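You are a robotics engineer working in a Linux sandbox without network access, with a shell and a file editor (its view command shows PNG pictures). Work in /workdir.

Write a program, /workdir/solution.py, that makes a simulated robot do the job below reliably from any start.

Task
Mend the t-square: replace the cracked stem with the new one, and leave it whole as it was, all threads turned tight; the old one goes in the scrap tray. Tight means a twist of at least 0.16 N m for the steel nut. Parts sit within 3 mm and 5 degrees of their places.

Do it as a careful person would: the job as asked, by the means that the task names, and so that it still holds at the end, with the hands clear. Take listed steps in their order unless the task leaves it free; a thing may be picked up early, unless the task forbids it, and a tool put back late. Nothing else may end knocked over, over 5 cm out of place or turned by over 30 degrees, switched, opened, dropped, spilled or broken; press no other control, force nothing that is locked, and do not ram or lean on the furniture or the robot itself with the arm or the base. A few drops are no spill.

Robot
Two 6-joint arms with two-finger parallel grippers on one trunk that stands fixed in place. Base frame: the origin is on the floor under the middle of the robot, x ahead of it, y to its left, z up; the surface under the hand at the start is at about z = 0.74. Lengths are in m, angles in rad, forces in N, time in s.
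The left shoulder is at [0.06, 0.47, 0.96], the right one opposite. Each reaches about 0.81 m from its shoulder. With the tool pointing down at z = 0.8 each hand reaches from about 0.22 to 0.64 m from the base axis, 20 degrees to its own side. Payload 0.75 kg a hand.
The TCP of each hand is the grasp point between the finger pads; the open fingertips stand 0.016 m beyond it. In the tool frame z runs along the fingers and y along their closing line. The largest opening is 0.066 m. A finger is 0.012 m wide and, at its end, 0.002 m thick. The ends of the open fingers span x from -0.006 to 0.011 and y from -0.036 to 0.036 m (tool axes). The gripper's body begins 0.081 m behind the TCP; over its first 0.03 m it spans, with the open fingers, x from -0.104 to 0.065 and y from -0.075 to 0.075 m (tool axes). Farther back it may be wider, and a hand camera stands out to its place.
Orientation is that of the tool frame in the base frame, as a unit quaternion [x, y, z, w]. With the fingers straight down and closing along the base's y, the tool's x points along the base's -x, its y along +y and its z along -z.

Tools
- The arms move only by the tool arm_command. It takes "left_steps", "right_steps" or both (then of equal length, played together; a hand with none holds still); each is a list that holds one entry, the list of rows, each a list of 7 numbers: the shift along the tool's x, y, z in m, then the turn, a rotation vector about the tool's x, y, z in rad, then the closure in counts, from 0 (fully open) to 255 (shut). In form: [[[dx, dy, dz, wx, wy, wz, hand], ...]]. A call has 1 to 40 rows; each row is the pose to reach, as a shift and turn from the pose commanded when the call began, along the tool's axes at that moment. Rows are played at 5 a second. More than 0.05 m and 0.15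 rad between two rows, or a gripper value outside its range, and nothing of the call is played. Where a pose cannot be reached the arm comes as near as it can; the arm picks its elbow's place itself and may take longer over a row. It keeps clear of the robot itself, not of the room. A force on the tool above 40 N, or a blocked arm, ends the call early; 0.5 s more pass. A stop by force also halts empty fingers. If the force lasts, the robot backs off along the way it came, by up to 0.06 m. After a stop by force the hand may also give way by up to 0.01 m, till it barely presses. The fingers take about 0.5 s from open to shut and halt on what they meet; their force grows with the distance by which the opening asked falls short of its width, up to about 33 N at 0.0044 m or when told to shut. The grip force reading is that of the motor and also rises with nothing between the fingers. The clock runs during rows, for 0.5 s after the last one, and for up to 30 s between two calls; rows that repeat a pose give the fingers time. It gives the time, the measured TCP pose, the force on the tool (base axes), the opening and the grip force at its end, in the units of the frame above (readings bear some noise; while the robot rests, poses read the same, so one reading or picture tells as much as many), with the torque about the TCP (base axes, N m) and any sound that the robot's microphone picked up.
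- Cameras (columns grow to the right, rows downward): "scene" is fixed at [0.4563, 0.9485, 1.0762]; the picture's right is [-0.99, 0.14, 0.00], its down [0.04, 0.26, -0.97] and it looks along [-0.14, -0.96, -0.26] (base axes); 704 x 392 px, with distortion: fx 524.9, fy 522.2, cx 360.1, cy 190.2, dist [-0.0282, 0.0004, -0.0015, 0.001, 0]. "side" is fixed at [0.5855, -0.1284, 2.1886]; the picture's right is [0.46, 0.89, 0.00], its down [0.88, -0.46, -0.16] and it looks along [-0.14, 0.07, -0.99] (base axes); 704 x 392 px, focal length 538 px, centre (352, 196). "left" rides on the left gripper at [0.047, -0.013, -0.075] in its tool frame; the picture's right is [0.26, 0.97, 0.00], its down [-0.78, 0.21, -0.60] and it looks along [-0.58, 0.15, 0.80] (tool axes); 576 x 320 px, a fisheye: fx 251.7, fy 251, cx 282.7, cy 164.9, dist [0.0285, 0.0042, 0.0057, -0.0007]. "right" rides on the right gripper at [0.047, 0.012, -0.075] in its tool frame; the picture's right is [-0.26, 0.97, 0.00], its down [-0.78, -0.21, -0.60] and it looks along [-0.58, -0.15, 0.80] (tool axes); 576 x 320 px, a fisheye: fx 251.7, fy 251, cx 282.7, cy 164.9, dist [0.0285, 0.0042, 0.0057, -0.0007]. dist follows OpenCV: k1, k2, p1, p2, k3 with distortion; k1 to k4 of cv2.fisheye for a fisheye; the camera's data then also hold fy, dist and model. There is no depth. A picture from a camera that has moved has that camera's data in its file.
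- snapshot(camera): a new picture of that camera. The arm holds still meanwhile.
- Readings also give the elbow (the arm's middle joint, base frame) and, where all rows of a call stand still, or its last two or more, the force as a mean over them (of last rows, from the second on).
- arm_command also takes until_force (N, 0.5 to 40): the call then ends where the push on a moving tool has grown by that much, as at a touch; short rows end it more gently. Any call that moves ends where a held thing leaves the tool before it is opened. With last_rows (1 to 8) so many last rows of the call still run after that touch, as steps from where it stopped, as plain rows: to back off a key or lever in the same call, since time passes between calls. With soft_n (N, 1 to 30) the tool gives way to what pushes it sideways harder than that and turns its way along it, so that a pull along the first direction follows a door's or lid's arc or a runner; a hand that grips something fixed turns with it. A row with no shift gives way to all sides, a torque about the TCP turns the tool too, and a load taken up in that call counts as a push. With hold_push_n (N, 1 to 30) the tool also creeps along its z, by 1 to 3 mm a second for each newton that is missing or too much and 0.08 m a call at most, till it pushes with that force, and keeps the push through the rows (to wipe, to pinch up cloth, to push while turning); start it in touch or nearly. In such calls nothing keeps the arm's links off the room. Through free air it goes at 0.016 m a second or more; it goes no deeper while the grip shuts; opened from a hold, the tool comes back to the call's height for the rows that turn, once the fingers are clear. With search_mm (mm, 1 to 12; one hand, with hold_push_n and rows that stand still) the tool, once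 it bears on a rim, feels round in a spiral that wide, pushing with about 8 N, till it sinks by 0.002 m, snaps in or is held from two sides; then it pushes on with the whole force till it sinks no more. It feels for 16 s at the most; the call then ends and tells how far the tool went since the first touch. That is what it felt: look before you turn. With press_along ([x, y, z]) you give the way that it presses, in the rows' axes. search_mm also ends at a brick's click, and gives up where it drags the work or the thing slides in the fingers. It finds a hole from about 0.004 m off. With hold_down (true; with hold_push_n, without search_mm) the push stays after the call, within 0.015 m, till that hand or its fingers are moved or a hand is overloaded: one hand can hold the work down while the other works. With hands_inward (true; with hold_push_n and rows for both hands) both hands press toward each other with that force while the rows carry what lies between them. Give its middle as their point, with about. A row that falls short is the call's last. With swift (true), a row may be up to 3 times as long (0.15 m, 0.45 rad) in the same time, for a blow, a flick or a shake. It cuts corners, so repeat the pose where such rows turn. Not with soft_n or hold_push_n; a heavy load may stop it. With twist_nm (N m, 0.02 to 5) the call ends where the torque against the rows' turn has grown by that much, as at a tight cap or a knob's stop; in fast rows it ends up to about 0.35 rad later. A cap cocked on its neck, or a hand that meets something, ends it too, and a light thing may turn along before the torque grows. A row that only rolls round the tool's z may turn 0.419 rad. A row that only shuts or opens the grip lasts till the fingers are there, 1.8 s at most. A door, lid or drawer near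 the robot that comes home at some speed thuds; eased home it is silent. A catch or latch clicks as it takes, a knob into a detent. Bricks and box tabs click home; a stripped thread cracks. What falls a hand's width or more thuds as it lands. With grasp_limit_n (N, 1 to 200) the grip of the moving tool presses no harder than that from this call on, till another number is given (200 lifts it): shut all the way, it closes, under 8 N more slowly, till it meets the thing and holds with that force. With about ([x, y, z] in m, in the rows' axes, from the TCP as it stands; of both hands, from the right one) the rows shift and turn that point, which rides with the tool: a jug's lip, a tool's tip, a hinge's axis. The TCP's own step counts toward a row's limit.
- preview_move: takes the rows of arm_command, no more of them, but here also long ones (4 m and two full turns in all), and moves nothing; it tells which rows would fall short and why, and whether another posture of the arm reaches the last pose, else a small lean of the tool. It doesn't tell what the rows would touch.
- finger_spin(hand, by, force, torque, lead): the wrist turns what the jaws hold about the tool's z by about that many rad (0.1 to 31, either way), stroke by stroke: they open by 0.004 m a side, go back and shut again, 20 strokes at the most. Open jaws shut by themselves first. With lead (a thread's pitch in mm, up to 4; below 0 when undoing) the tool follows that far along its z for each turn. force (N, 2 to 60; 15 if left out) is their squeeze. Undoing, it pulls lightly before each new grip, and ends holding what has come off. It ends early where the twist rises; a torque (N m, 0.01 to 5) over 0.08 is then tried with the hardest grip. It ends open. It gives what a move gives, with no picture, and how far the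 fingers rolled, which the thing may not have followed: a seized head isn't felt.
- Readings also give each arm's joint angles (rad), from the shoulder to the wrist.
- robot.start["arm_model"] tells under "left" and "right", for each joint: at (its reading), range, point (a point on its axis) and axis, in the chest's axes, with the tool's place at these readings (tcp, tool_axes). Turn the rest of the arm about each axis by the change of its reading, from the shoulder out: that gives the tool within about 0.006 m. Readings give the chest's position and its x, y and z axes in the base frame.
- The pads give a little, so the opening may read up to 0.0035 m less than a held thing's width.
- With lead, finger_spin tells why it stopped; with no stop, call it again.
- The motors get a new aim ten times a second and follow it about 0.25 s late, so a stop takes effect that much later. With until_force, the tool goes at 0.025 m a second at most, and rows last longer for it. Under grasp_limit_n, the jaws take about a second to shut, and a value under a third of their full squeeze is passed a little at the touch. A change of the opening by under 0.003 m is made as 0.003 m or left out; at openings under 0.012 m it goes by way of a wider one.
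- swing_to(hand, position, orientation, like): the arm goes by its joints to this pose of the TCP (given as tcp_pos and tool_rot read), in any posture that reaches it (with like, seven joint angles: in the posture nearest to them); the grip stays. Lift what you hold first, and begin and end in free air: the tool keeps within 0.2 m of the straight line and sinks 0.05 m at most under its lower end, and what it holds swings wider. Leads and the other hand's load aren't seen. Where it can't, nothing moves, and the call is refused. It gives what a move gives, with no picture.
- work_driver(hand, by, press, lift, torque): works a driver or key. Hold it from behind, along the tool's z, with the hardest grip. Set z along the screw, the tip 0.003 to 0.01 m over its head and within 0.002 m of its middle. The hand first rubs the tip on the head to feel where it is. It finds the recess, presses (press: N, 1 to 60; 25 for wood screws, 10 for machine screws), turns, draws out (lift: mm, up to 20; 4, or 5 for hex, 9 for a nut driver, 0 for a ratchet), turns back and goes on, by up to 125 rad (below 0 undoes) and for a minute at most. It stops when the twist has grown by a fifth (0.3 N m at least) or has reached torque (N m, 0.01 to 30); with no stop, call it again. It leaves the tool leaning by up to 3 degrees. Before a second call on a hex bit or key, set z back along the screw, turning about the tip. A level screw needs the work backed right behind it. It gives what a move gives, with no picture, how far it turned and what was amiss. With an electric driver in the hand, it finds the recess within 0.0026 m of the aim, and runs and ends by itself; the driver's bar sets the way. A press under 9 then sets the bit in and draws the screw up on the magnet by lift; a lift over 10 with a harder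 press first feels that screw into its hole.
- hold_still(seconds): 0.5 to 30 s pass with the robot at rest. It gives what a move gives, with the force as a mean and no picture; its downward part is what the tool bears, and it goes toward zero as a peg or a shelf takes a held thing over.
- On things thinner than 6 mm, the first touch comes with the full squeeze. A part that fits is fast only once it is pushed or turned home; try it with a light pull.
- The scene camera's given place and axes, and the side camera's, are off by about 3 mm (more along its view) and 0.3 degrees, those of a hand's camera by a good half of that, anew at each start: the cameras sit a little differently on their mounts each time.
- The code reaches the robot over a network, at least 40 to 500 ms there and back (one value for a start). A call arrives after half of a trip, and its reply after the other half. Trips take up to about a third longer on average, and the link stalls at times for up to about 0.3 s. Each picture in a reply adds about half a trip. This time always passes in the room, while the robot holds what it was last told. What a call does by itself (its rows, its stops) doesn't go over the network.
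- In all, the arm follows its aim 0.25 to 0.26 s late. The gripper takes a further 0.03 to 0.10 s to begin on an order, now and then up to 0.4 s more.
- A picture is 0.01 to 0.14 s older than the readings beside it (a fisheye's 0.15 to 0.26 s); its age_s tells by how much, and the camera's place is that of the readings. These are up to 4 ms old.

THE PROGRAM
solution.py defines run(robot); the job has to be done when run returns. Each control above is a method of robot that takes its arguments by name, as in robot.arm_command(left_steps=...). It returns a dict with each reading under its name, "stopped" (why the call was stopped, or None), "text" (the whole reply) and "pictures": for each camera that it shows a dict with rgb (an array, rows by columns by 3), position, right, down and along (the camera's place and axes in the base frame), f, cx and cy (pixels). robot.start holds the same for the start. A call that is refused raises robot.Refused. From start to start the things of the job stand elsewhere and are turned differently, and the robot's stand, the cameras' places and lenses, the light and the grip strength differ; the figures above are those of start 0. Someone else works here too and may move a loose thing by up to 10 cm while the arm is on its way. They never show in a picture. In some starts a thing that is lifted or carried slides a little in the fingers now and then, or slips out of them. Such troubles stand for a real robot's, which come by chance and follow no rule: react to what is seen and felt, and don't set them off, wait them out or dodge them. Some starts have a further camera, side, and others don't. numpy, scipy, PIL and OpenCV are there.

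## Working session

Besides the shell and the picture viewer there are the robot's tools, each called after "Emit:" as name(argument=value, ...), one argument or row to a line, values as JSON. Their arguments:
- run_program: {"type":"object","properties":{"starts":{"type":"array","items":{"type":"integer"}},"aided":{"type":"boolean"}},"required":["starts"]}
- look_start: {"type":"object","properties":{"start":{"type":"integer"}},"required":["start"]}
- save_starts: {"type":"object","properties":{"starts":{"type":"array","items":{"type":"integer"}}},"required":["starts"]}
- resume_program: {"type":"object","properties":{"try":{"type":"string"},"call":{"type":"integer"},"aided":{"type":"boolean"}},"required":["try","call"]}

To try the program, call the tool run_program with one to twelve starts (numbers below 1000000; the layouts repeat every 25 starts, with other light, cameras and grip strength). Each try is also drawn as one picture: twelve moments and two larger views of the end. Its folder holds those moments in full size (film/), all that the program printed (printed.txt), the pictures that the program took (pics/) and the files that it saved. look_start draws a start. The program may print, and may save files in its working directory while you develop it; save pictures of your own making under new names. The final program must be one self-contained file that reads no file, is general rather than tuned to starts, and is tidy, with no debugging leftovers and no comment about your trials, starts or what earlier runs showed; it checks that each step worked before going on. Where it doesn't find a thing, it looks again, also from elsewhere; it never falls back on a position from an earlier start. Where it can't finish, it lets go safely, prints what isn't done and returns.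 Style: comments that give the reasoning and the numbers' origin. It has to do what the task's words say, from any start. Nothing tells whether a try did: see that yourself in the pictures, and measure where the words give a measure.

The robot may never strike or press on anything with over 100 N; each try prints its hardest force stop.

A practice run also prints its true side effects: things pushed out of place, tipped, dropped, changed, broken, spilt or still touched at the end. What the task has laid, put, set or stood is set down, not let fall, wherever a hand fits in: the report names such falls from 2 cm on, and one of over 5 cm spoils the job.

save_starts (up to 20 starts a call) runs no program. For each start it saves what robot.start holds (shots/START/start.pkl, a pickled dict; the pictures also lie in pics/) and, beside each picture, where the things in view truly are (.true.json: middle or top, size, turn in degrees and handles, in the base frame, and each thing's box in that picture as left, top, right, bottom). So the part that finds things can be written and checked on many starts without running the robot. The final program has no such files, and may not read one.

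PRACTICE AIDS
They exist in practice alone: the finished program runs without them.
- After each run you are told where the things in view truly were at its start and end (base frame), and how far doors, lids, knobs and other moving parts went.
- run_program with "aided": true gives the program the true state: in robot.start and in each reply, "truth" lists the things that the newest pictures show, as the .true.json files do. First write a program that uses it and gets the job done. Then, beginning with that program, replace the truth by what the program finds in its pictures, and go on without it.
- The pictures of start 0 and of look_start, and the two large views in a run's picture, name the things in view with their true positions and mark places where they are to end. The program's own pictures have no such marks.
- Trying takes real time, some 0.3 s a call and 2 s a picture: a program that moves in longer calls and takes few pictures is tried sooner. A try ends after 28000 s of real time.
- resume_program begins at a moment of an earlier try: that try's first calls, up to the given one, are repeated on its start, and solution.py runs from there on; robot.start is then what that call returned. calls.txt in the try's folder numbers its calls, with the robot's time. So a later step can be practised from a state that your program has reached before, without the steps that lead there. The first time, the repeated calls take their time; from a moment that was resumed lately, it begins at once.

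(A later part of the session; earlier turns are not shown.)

View /workdir/v/a.png

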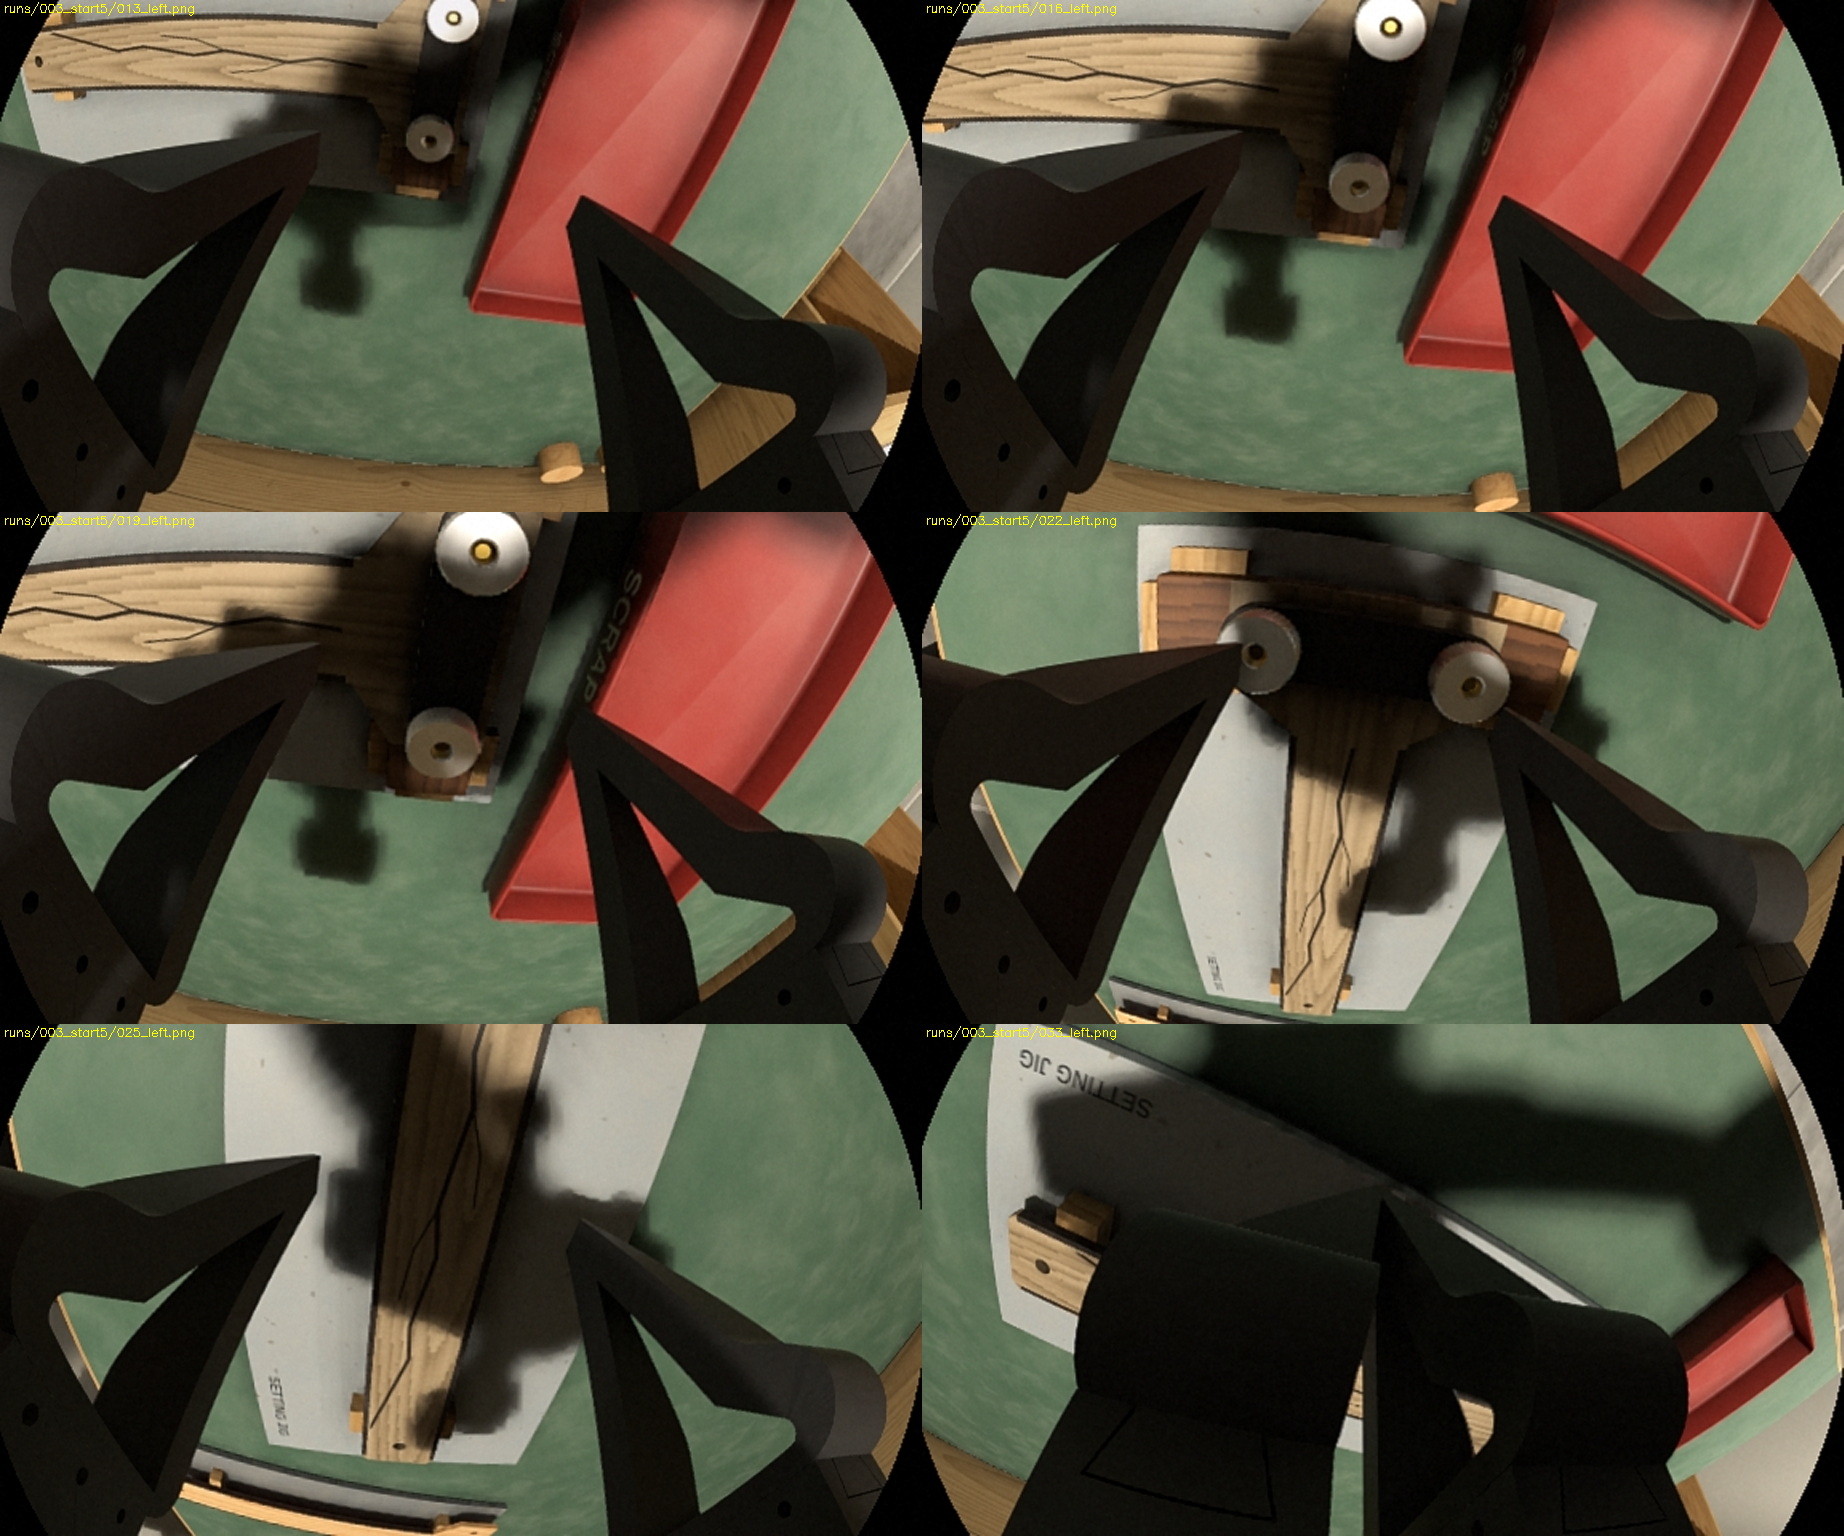

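View /workdir/v/b.png

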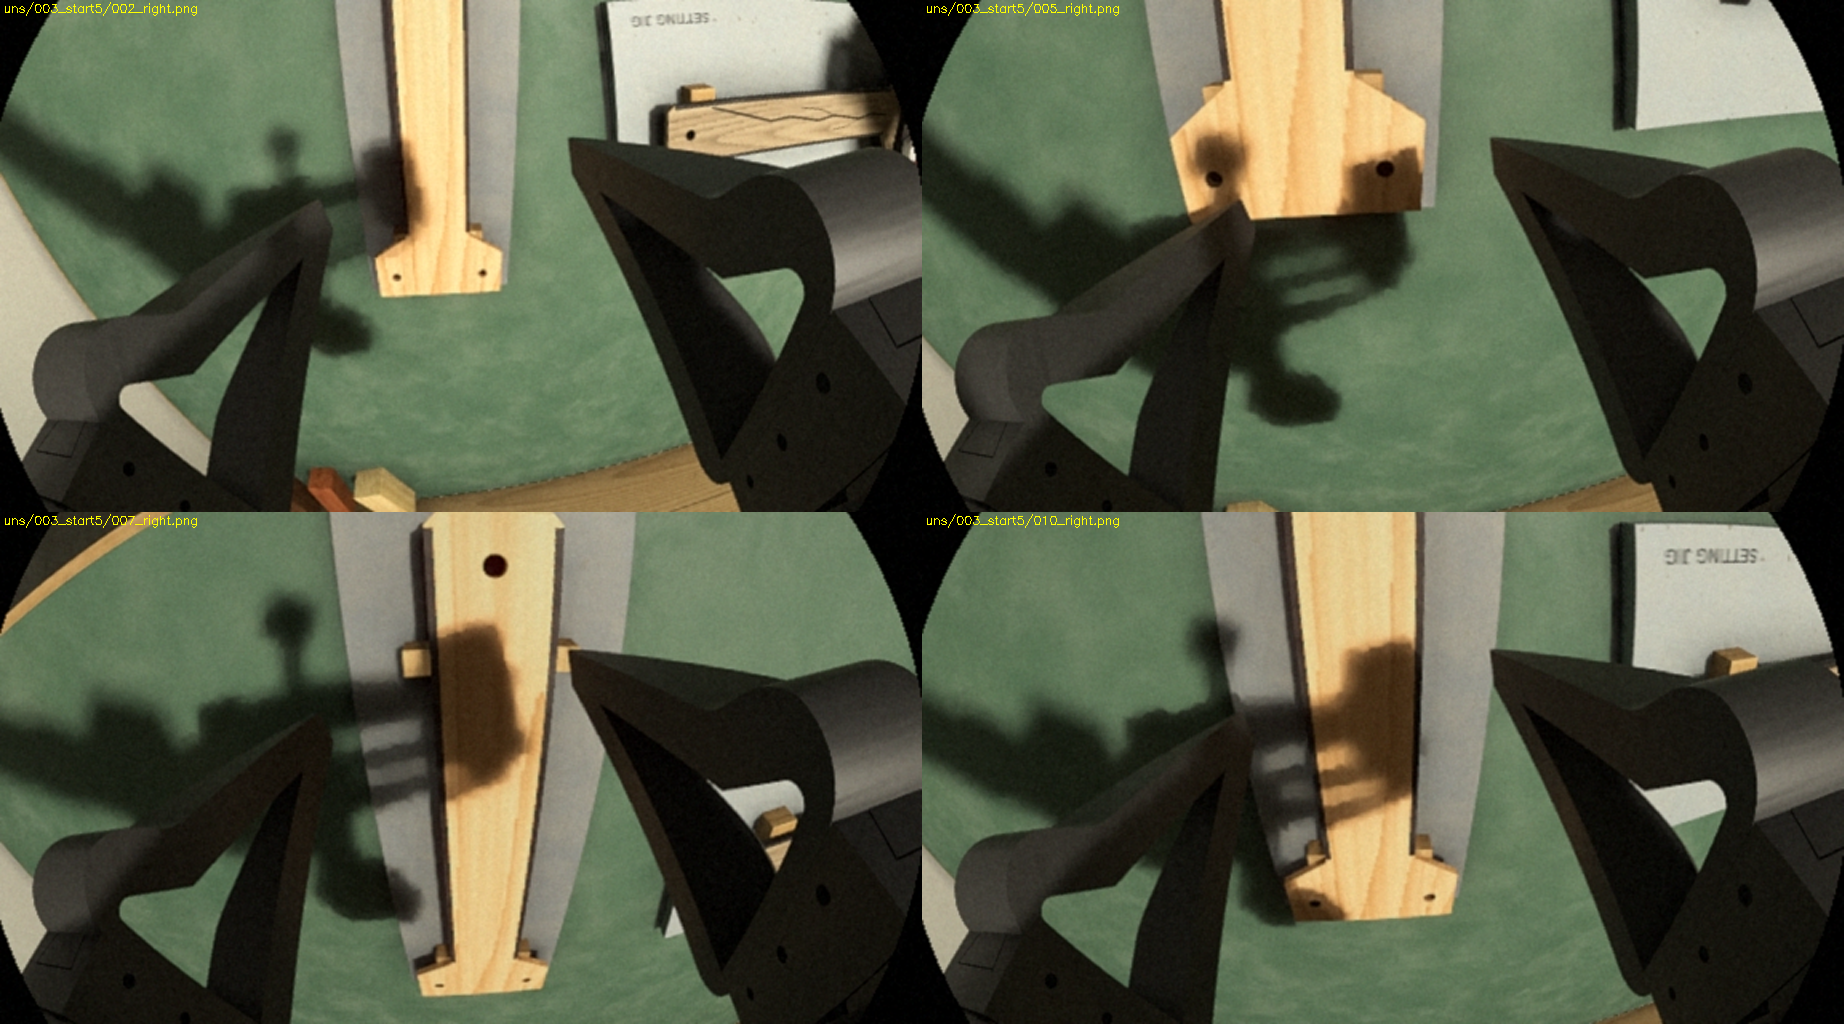

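```bash
cd /workdir; cat > reach.py <<'E'
import json,glob,pickle,numpy as np
from scipy.spatial.transform import Rotation as Rot
np.set_printoptions(precision=4,suppress=True,linewidth=200)
def truth(s):
    th={}
    for f in glob.glob(f'shots/{s}/pics/*.true.json'):
        for t in json.load(open(f))['things']:
            if 'centre' in t: th[t['name']]=t
    return th
if __name__=='__main__':
  LS=np.array([.06,.47]);RS=np.array([.06,-.47])
  for s in range(25):
    th=truth(s); H=np.array(th['clamp strip']['centre'][:2]); a=np.radians(th['clamp strip']['yaw']); u=np.array([np.cos(a),np.sin(a)]); v=np.array([-u[1],u[0]])
    n=np.linalg.norm
    print(s,'yaw',th['clamp strip']['yaw'],'nutL %.3f %.3f'%(n(H+.032*v-LS),n(H-.032*v-LS)),'stem L',' '.join('%.3f'%n(H+k*u-LS) for k in (.06,.1,.134)),'R',' '.join('%.3f'%n(H+k*u-RS) for k in (.06,.1,.134,.2)))
  for s in range(0,40,4):
    d=pickle.load(open(f'shots/{s}/start.pkl','rb'))
    for h in ('left','right'):
        p=d['pictures'][h]; R=Rot.from_quat(d[h+'_tool_rot']).as_matrix()
        print(s,h,R.T@(p['position']-d[h+'_tcp_pos']),R.T@p['along'],R.T@p['right'],p['f'],p['fy'],p['cx'],p['cy'],p['dist'],p['rgb'].shape[:2])
E
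python3 reach.py
```

```text
0 yaw -95.0 nutL 0.487 0.438 stem L 0.502 0.531 0.557 R 0.644 0.608 0.578 0.520
1 yaw -98.0 nutL 0.464 0.408 stem L 0.468 0.492 0.514 R 0.706 0.668 0.637 0.577
2 yaw -46.0 nutL 0.545 0.541 stem L 0.602 0.642 0.676 R 0.692 0.689 0.688 0.691
3 yaw -81.0 nutL 0.453 0.418 stem L 0.486 0.521 0.551 R 0.636 0.605 0.579 0.532
4 yaw -106.0 nutL 0.652 0.595 stem L 0.653 0.674 0.694 R 0.636 0.601 0.571 0.516
5 yaw -88.0 nutL 0.539 0.488 stem L 0.551 0.578 0.603 R 0.724 0.692 0.667 0.619
6 yaw -88.0 nutL 0.596 0.541 stem L 0.602 0.627 0.649 R 0.778 0.748 0.724 0.680
7 yaw -93.0 nutL 0.584 0.525 stem L 0.580 0.600 0.619 R 0.807 0.774 0.747 0.696
8 yaw -65.0 nutL 0.543 0.509 stem L 0.577 0.612 0.642 R 0.764 0.747 0.733 0.711
9 yaw -104.0 nutL 0.571 0.509 stem L 0.559 0.575 0.591 R 0.762 0.726 0.695 0.635
10 yaw -102.0 nutL 0.571 0.517 stem L 0.578 0.603 0.626 R 0.627 0.591 0.561 0.503
11 yaw -83.0 nutL 0.588 0.540 stem L 0.605 0.635 0.661 R 0.727 0.701 0.679 0.640
12 yaw -74.0 nutL 0.557 0.514 stem L 0.581 0.613 0.641 R 0.761 0.738 0.720 0.688
13 yaw -82.0 nutL 0.555 0.511 stem L 0.577 0.609 0.636 R 0.698 0.670 0.648 0.608
14 yaw -55.0 nutL 0.580 0.554 stem L 0.621 0.659 0.691 R 0.789 0.780 0.775 0.767
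15 yaw -104.0 nutL 0.542 0.484 stem L 0.541 0.562 0.582 R 0.682 0.645 0.613 0.553
16 yaw -90.0 nutL 0.527 0.481 stem L 0.547 0.578 0.604 R 0.642 0.609 0.582 0.532
17 yaw -80.0 nutL 0.516 0.468 stem L 0.533 0.562 0.588 R 0.760 0.732 0.709 0.667
18 yaw -77.0 nutL 0.546 0.514 stem L 0.582 0.617 0.648 R 0.625 0.600 0.580 0.546
19 yaw -93.0 nutL 0.512 0.460 stem L 0.522 0.549 0.572 R 0.698 0.664 0.635 0.581
20 yaw -85.0 nutL 0.583 0.537 stem L 0.603 0.633 0.660 R 0.690 0.663 0.640 0.599
21 yaw -76.0 nutL 0.476 0.445 stem L 0.513 0.549 0.580 R 0.637 0.609 0.586 0.546
22 yaw -86.0 nutL 0.520 0.482 stem L 0.549 0.583 0.612 R 0.605 0.574 0.548 0.501
23 yaw -87.0 nutL 0.557 0.516 stem L 0.584 0.616 0.645 R 0.612 0.582 0.557 0.513
24 yaw -120.0 nutL 0.653 0.591 stem L 0.640 0.655 0.669 R 0.610 0.571 0.538 0.474
0 left [ 0.0477 -0.012  -0.0751] [-0.5762  0.1546  0.8025] [ 0.2578  0.9662 -0.0009] 251.7 251.0 282.7 164.9 [ 0.0285  0.0042  0.0057 -0.0007] (320, 576)
0 right [ 0.0459  0.0114 -0.075 ] [-0.5767 -0.1519  0.8027] [-0.255   0.967  -0.0002] 251.7 251.0 282.7 164.9 [ 0.0285  0.0042  0.0057 -0.0007] (320, 576)
4 left [ 0.0463 -0.0123 -0.0751] [-0.5764  0.1527  0.8027] [ 0.256   0.9667 -0.0001] 251.7 251.0 282.7 164.9 [ 0.0285  0.0042  0.0057 -0.0007] (320, 576)
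4 right [ 0.048   0.0115 -0.0749] [-0.5777 -0.151   0.8021] [-0.2552  0.9669 -0.0017] 251.7 251.0 282.7 164.9 [ 0.0285  0.0042  0.0057 -0.0007] (320, 576)
8 left [ 0.0473 -0.0119 -0.0751] [-0.5759  0.1532  0.803 ] [0.2572 0.9663 0.    ] 251.7 251.0 282.7 164.9 [ 0.0285  0.0042  0.0057 -0.0007] (320, 576)
8 right [ 0.0466  0.0115 -0.0747] [-0.5764 -0.1539  0.8026] [-0.2564  0.9666  0.0012] 251.7 251.0 282.7 164.9 [ 0.0285  0.0042  0.0057 -0.0007] (320, 576)
12 left [ 0.0469 -0.0131 -0.075 ] [-0.5751  0.1515  0.8039] [0.2559 0.9666 0.001 ] 251.7 251.0 282.7 164.9 [ 0.0285  0.0042  0.0057 -0.0007] (320, 576)
12 right [ 0.0474  0.0139 -0.075 ] [-0.575  -0.1537  0.8036] [-0.2562  0.9666  0.0015] 251.7 251.0 282.7 164.9 [ 0.0285  0.0042  0.0057 -0.0007] (320, 576)
16 left [ 0.0473 -0.0117 -0.0751] [-0.5768  0.1537  0.8023] [ 0.2561  0.9667 -0.001 ] 251.7 251.0 282.7 164.9 [ 0.0285  0.0042  0.0057 -0.0007] (320, 576)
16 right [ 0.0467  0.0118 -0.0751] [-0.5754 -0.1527  0.8035] [-0.2568  0.9665 -0.0003] 251.7 251.0 282.7 164.9 [ 0.0285  0.0042  0.0057 -0.0007] (320, 576)
20 left [ 0.0471 -0.0133 -0.0751] [-0.5745  0.1542  0.8038] [ 0.2571  0.9663 -0.0016] 251.7 251.0 282.7 164.9 [ 0.0285  0.0042  0.0057 -0.0007] (320, 576)
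20 right [ 0.0468  0.0139 -0.0746] [-0.5748 -0.1524  0.804 ] [-0.2561  0.9667  0.0002] 251.7 251.0 282.7 164.9 [ 0.0285  0.0042  0.0057 -0.0007] (320, 576)
24 left [ 0.0469 -0.0135 -0.0749] [-0.5759  0.1531  0.8031] [ 0.2566  0.9665 -0.0002] 251.7 251.0 282.7 164.9 [ 0.0285  0.0042  0.0057 -0.0007] (320, 576)
24 right [ 0.0474  0.0134 -0.0749] [-0.5769 -0.1516  0.8026] [-0.2567  0.9665 -0.002 ] 251.7 251.0 282.7 164.9 [ 0.0285  0.0042  0.0057 -0.0007] (320, 576)
28 left [ 0.0479 -0.0128 -0.0749] [-0.5777  0.1543  0.8016] [ 0.2576  0.9662 -0.0003] 251.7 251.0 282.7 164.9 [ 0.0285  0.0042  0.0057 -0.0007] (320, 576)
28 right [ 0.0462  0.0132 -0.0745] [-0.5785 -0.1524  0.8013] [-0.2541  0.9672  0.0004] 251.7 251.0 282.7 164.9 [ 0.0285  0.0042  0.0057 -0.0007] (320, 576)
32 left [ 0.0473 -0.0118 -0.0749] [-0.5777  0.154   0.8016] [ 0.2564  0.9665 -0.0008] 251.7 251.0 282.7 164.9 [ 0.0285  0.0042  0.0057 -0.0007] (320, 576)
32 right [ 0.0463  0.0114 -0.0747] [-0.5763 -0.1526  0.8028] [-0.2564  0.9667 -0.0003] 251.7 251.0 282.7 164.9 [ 0.0285  0.0042  0.0057 -0.0007] (320, 576)
36 left [ 0.0474 -0.0132 -0.075 ] [-0.5767  0.1532  0.8025] [ 0.2565  0.9665 -0.0002] 251.7 251.0 282.7 164.9 [ 0.0285  0.0042  0.0057 -0.0007] (320, 576)
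36 right [ 0.0473  0.0136 -0.0747] [-0.5762 -0.154   0.8027] [-0.2561  0.9666  0.0016] 251.7 251.0 282.7 164.9 [ 0.0285  0.0042  0.0057 -0.0007] (320, 576)
```

```bash
cd /workdir; cat > tips.py <<'E'
import cv2,numpy as np
rows=[]
for h,boxes in (('left',[(175,70),(340,115)]),('right',[(175,115),(340,70)])):
  for (x,y) in boxes:
    r=[]
    for s in range(0,12):
        im=cv2.imread(f'shots/{s}/pics/000_{h}.png')[y:y+45,x:x+45]
        im=(255*(im/255.)**0.6).astype(np.uint8)
        r.append(cv2.resize(im,None,fx=3.2,fy=3.2,interpolation=cv2.INTER_CUBIC))
    rows.append(np.hstack(r))
cv2.imwrite('v/a.png',np.vstack(rows))
E
python3 tips.py
```

```text
(no output)
```

View /workdir/v/a.png

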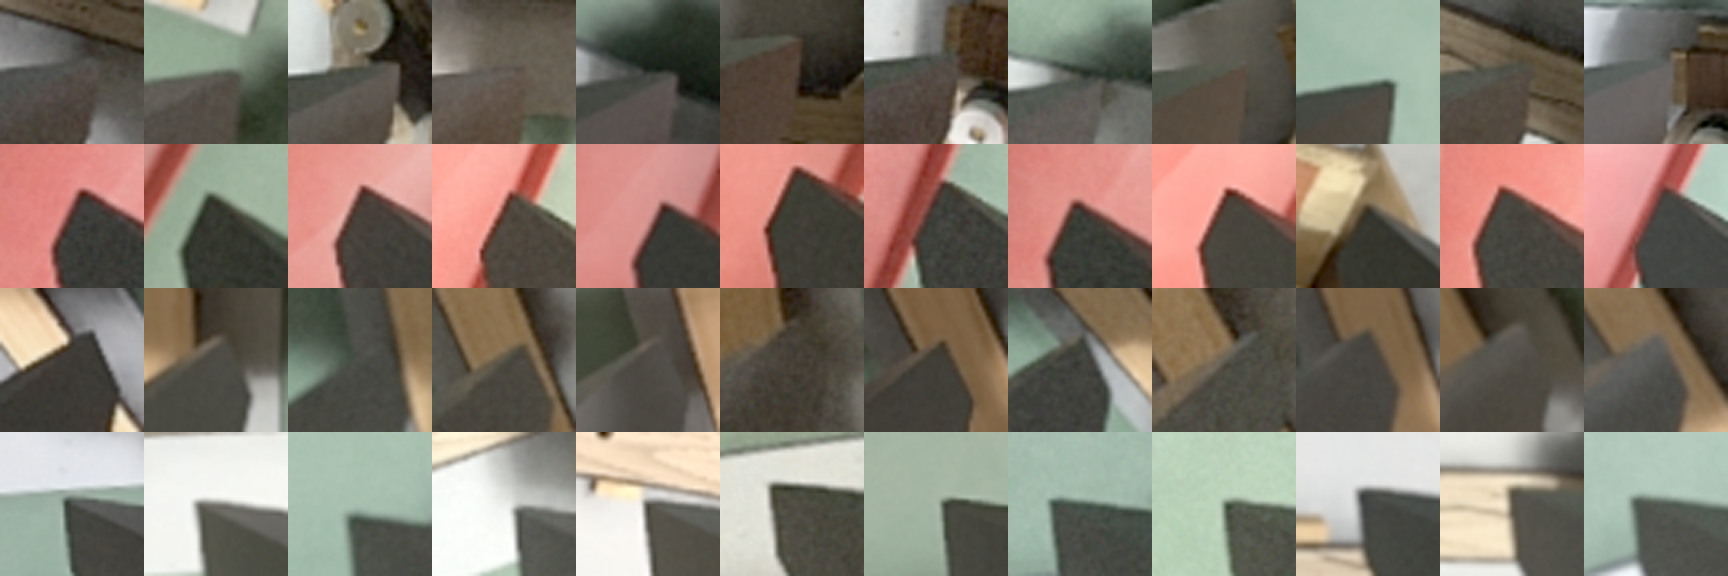

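```bash
cd /workdir; cat > exp_base.py <<'E'
import numpy as np, pickle, cv2, time
from scipy.spatial.transform import Rotation as Rot
def down(yaw):
    return Rot.from_euler('z',yaw).as_matrix()@np.diag([-1.,1,-1])
LOG=[]
class Arm:
    def __init__(s,robot,side):
        s.r=robot;s.side=side
        s.p=np.array(robot.start[side+'_tcp_pos']);s.R=Rot.from_quat(robot.start[side+'_tool_rot']).as_matrix();s.g=0
    def go(s,p,R,g=None,step=0.03,hold=2,tag='',**kw):
        if g is not None: s.g=g
        d=s.R.T@(np.array(p)-s.p); w=Rot.from_matrix(s.R.T@R).as_rotvec()
        n=int(max(1,np.ceil(np.linalg.norm(d)/step),np.ceil(np.linalg.norm(w)/0.12)))
        rows=[list(d*(k+1)/n)+list(w*(k+1)/n)+[s.g] for k in range(n)]
        rows+= [rows[-1]]*hold
        r=s.r.arm_command(**{s.side+'_steps':[[[float(x) for x in q] for q in rows]]},**kw)
        s.p=np.array(p);s.R=R;s.last=r
        r['cmd']=(s.side,s.p.copy(),s.R.copy(),s.g);r['tag']=tag
        LOG.append(r)
        if 'reach' in r['text'] or r['stopped']: print('SHORT',p,r['stopped'])
        return r
    def snap(s,tag=''):
        r=s.r.snapshot(camera=s.side); r['state']=s.last; r['tag']=tag; LOG.append(r); return r
def things(T):
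    th={}
    for t in T:
        if 'centre' in t: th.setdefault(t['name'],[]).append(t)
    return th
E
cat exp_base.py > solution.py; cat >> solution.py <<'E'
def run(robot):
    th=things(robot.start['truth'])
    L=Arm(robot,'left');Rr=Arm(robot,'right')
    c=np.array(th['clamp strip'][0]['centre']); yaw=np.radians(th['clamp strip'][0]['yaw'])
    u=np.array([np.cos(yaw),np.sin(yaw),0]);v=np.array([-u[1],u[0],0])
    ns=np.array(th['new stem'][0]['centre']); sy=np.radians(th['new stem'][0]['yaw']); su=np.array([np.cos(sy),np.sin(sy),0])
    for A,p in ((Rr,[0.5,-0.5,0.84]),(L,[0.5,0.56,0.84])):
        A.go([p[0],p[1],0.95],down(0))
        for g in (0,85,170,255):
            A.go(p,down(0),g=g,hold=6); A.snap('fingers')
        A.go(np.array(p)+[0,0,.1],down(0),g=0)
    for s,z,yw in ((0,0.9,0),(-0.12,0.82,0),(-0.12,0.82,1.5),(0.1,0.83,1.5),(0.1,0.83,0),(0,0.85,-1.2)):
        p=ns+su*s;p[2]=z
        Rr.go(p,down(yw),hold=4); Rr.snap('stem')
    Rr.go([0.4,-0.45,1.0],down(0))
    L.go([c[0],c[1],0.95],down(0))
    for s,t,z,yw in ((0,-0.04,0.95,0),(0.08,-0.05,0.93,0),(-0.02,0,0.86,-1.57),(0,-0.032,0.83,-1.57),(0,-0.032,0.83,-0.8),(0,-0.032,0.83,0),(0,-0.032,0.83,0.8),(0,-0.032,0.83,1.57),(0.06,0,0.83,1.57),(0.15,0,0.83,1.57),(0.15,0,0.83,0),(0.15,0,0.83,-1.57)):
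        p=c+u*s+v*t;p[2]=z
        L.go(p,down(yw),hold=4); L.snap('jig')
    L.go([c[0]+0.1,c[1],0.85],down(0),hold=5)
    p0=np.array([c[0]+0.1,c[1],0.85])
    for ax in range(3):
        for k in (1,2,3,4,6,8,10,12,11,10,9,8,6,4,2,0,-2,-4,-6,0):
            e=np.zeros(3);e[ax]=k*1e-3
            L.go(p0+e,down(0),hold=2,tag='step')
    pickle.dump(LOG,open('log.pkl','wb'))
E
```

```text
(no output)
```

Emit:
run_program(
  starts=[1],
  aided=true,
)

```text
start 1: the program ran to its end; ended at 183 s after 119 calls; force stops 0; side effects: none; picture: runs/004_start1/film.png
truly, at the start (base frame, m): setting jig middle [0.39, 0.069, 0.754], turned -98.0 degrees; walnut square head middle [0.408, 0.208, 0.772], turned -98.0 degrees; new stem middle [0.461, -0.255, 0.762], turned 155.0 degrees; clamp strip middle [0.408, 0.208, 0.777], turned -98.0 degrees; steel nut middle [0.377, 0.212, 0.787], turned -98.0 degrees; steel nut middle [0.44, 0.204, 0.787], turned -98.0 degrees; cracked stem middle [0.391, 0.075, 0.771], turned -98.0 degrees; scrap tray top [0.471, 0.376, 0.744], turned -7.0 degrees; scrap tray middle [0.471, 0.376, 0.755], turned -7.0 degrees; spare stem board middle [0.461, -0.255, 0.75], turned 155.0 degrees
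truly, at the end (base frame, m): setting jig middle [0.39, 0.069, 0.754], turned -98.0 degrees; walnut square head middle [0.408, 0.208, 0.772], turned -98.0 degrees; new stem middle [0.461, -0.255, 0.762], turned 155.0 degrees; clamp strip middle [0.408, 0.208, 0.777], turned -98.0 degrees; steel nut middle [0.377, 0.212, 0.787], turned -98.0 degrees; steel nut middle [0.44, 0.204, 0.787], turned -98.0 degrees; cracked stem middle [0.391, 0.075, 0.771], turned -98.0 degrees; scrap tray top [0.471, 0.376, 0.744], turned -7.0 degrees; scrap tray middle [0.471, 0.376, 0.755], turned -7.0 degrees; spare stem board middle [0.461, -0.255, 0.75], turned 155.0 degrees
```

```bash
cd /workdir; ls runs; python3 -c "
import pickle,glob,numpy as np
np.set_printoptions(precision=1,suppress=True,linewidth=200)
L=pickle.load(open(sorted(glob.glob('runs/*/log.pkl'))[-1],'rb'))
S=[r for r in L if r['tag']=='step']
p0=S[-1]['cmd'][1]
for r in S: print((r['cmd'][1]-p0)*1e3,(np.array(r['left_tcp_pos'])-p0)*1e3,r['left_tool_rot'],r['left_mean force'])
print([(r['state']['cmd'][3],r['state'][r['state']['cmd'][0]+'_gripper_width']) for r in L if r['tag']=='fingers'])
"
```

```text
003_start5
004_start1
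[1. 0. 0.] [-0.1  0.7 -3.3] [0.002, 1.0, 0.003, -0.003] [-3.47, 1.83, -0.83]
[2. 0. 0.] [ 0.1  0.6 -3. ] [0.002, 1.0, 0.003, -0.002] [-2.66, 1.44, -0.63]
[3. 0. 0.] [ 1.4 -0.3 -1. ] [0.002, 1.0, 0.002, -0.001] [-4.75, 2.73, -0.34]
[4. 0. 0.] [ 2.3 -0.4  0.4] [0.001, 1.0, 0.002, 0.0] [-4.97, 2.87, -0.15]
[6. 0. 0.] [ 4.6 -0.6  1.4] [0.0, 1.0, 0.001, 0.001] [-5.48, 3.03, -0.27]
[8. 0. 0.] [ 6.9 -0.7  0.9] [0.0, 1.0, 0.001, 0.001] [-5.37, 3.18, 0.35]
[10.  0.  0.] [ 8.9 -0.1  1.2] [0.0, 1.0, 0.001, 0.001] [-5.95, 3.12, -0.28]
[12.  0.  0.] [11.7 -0.2  1.2] [0.0, 1.0, 0.001, 0.001] [-5.65, 3.29, 0.02]
[11.  0.  0.] [11.9 -0.3  1.3] [0.0, 1.0, 0.001, 0.001] [-2.72, 1.41, 0.05]
[10.  0.  0.] [12.1 -0.4  1.1] [0.0, 1.0, 0.001, 0.002] [1.62, -1.44, 0.86]
[9. 0. 0.] [11.5 -0.2  0.4] [0.0, 1.0, 0.001, 0.001] [2.74, -1.71, 0.71]
[8. 0. 0.] [10.1  0.7 -2. ] [0.0, 1.0, 0.002, -0.001] [3.73, -2.2, 0.53]
[6. 0. 0.] [ 8.3  1.1 -4.2] [-0.001, 1.0, 0.003, -0.003] [4.53, -2.38, -0.41]
[4. 0. 0.] [ 5.1  1.4 -8.2] [-0.001, 1.0, 0.005, -0.006] [6.24, -3.39, -0.84]
[2. 0. 0.] [  2.7   2.3 -10. ] [-0.001, 1.0, 0.006, -0.008] [6.91, -4.01, -1.23]
[0. 0. 0.] [  0.8   1.4 -10.4] [0.0, 1.0, 0.006, -0.008] [6.74, -4.03, -1.46]
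[-2.  0.  0.] [-0.7  1.8 -9.8] [0.0, 1.0, 0.006, -0.008] [6.94, -3.62, -1.22]
[-4.  0.  0.] [-3.1  2.3 -9.5] [0.0, 1.0, 0.006, -0.007] [6.59, -3.79, -1.38]
[-6.  0.  0.] [-5.1  2.3 -9.3] [0.0, 1.0, 0.006, -0.007] [6.49, -3.73, -1.07]
[0. 0. 0.] [-2.3  0.8 -4.2] [0.0, 1.0, 0.004, -0.003] [-3.09, 1.87, -1.28]
[0. 1. 0.] [-2.   0.7 -3.9] [0.0, 1.0, 0.003, -0.003] [-2.94, 1.78, -0.65]
[0. 2. 0.] [-1.2  1.6 -3.6] [0.0, 1.0, 0.003, -0.003] [0.22, -0.05, -0.35]
[0. 3. 0.] [-1.   1.9 -3.5] [0.0, 1.0, 0.003, -0.003] [1.39, -0.73, -0.32]
[0. 4. 0.] [-0.2  3.4 -3.6] [0.0, 1.0, 0.003, -0.003] [3.09, -1.86, 0.03]
[0. 6. 0.] [-0.4  5.2 -5.4] [0.0, 1.0, 0.005, -0.003] [4.93, -3.13, -0.47]
[0. 8. 0.] [ 0.4  7.6 -6.2] [0.0, 1.0, 0.005, -0.004] [5.21, -2.56, -0.6]
[ 0. 10.  0.] [-0.3  9.5 -7.7] [0.0, 1.0, 0.005, -0.006] [5.5, -3.41, -0.69]
[ 0. 12.  0.] [-0.1 12.2 -8.8] [0.0, 1.0, 0.006, -0.007] [6.33, -3.34, -1.06]
[ 0. 11.  0.] [-0.2 12.3 -8.6] [0.0, 1.0, 0.005, -0.007] [3.93, -2.67, -1.33]
[ 0. 10.  0.] [-0.1 12.2 -8.3] [0.0, 1.0, 0.005, -0.007] [1.64, -0.69, -1.48]
[0. 9. 0.] [-0.2 12.  -8.2] [0.0, 1.0, 0.005, -0.006] [1.21, -0.08, -2.07]
[0. 8. 0.] [-0.3 11.6 -7.9] [0.0, 1.0, 0.005, -0.006] [0.72, -0.4, -1.35]
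[0. 6. 0.] [-0.8  9.3 -6.6] [0.0, 1.0, 0.005, -0.005] [-2.23, 1.61, -1.43]
[0. 4. 0.] [-1.   6.8 -5. ] [0.0, 1.0, 0.004, -0.004] [-2.72, 1.63, -1.09]
[0. 2. 0.] [-0.1  4.9 -2.9] [-0.001, 1.0, 0.003, -0.003] [-3.87, 2.2, -0.84]
[0. 0. 0.] [ 0.2  2.9 -1. ] [0.0, 1.0, 0.003, -0.001] [-4.58, 2.86, -0.47]
[ 0. -2.  0.] [-0.1  0.3 -0.1] [0.0, 1.0, 0.002, 0.0] [-4.75, 3.05, -0.6]
[ 0. -4.  0.] [ 0.2 -1.8  1. ] [0.0, 1.0, 0.002, 0.001] [-5.32, 3.42, 0.11]
[ 0. -6.  0.] [ 0.2 -3.3  1.2] [0.0, 1.0, 0.002, 0.001] [-5.38, 3.55, 0.12]
[0. 0. 0.] [ 0.9 -1.5  0. ] [0.0, 1.0, 0.002, 0.001] [2.24, -1.13, 0.66]
[0. 0. 1.] [ 0.8 -1.3 -0.1] [0.0, 1.0, 0.002, 0.001] [2.22, -1.3, 0.21]
[0. 0. 2.] [ 0.7 -1.2 -0.2] [0.0, 1.0, 0.002, 0.0] [1.96, -1.23, 0.01]
[0. 0. 3.] [ 0.6 -1.1 -0.2] [0.0, 1.0, 0.002, 0.0] [2.06, -1.23, -0.36]
[0. 0. 4.] [ 0.3 -0.8 -0.1] [0.0, 1.0, 0.003, -0.001] [2.21, -1.54, -0.74]
[0. 0. 6.] [-1.   0.   0.1] [0.0, 1.0, 0.004, -0.003] [-0.6, 0.38, -0.88]
[0. 0. 8.] [-1.6  0.2  0.5] [0.0, 1.0, 0.005, -0.005] [-0.15, -0.12, -1.64]
[ 0.  0. 10.] [-2.3  0.7  0.9] [0.0, 1.0, 0.006, -0.007] [0.41, -0.43, -1.74]
[ 0.  0. 12.] [-2.8  1.1  1.4] [0.0, 1.0, 0.007, -0.009] [-0.4, -0.11, -1.9]
[ 0.  0. 11.] [-2.3  0.9  1.7] [0.0, 1.0, 0.007, -0.008] [0.02, 0.25, -1.68]
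[ 0.  0. 10.] [-2.1  0.8  2. ] [0.0, 1.0, 0.006, -0.008] [-0.13, 0.04, -1.09]
[0. 0. 9.] [-1.8  0.7  2.4] [0.0, 1.0, 0.006, -0.007] [-0.09, 0.16, -0.87]
[0. 0. 8.] [-1.3  0.4  2.8] [0.0, 1.0, 0.005, -0.005] [1.29, -0.61, -0.64]
[0. 0. 6.] [-0.3 -0.1  2.8] [0.0, 1.0, 0.003, -0.003] [0.06, 0.01, -0.1]
[0. 0. 4.] [ 0.7 -0.5  3. ] [0.0, 1.0, 0.003, -0.001] [2.15, -1.49, 0.53]
[0. 0. 2.] [ 1.2 -0.7  2.5] [0.0, 1.0, 0.001, 0.001] [2.01, -1.46, 0.72]
[0. 0. 0.] [ 1.6 -1.1  1.2] [0.0, 1.0, 0.001, 0.003] [2.6, -1.64, 1.12]
[ 0.  0. -2.] [ 1.7 -1.2  0.7] [0.0, 1.0, 0.0, 0.004] [1.87, -1.09, 1.17]
[ 0.  0. -4.] [ 2.2 -1.4  0.3] [0.0, 1.0, -0.001, 0.005] [1.29, -0.93, 1.56]
[ 0.  0. -6.] [ 2.1 -1.4 -1.1] [0.0, 1.0, -0.001, 0.004] [0.12, -0.06, 1.2]
[0. 0. 0.] [ 0.7 -0.5 -1. ] [0.0, 1.0, 0.002, 0.001] [-1.54, 1.19, -0.31]
[(0, 0.066), (85, 0.044), (170, 0.022), (255, 0.0), (0, 0.066), (85, 0.044), (170, 0.022), (255, 0.0)]
```

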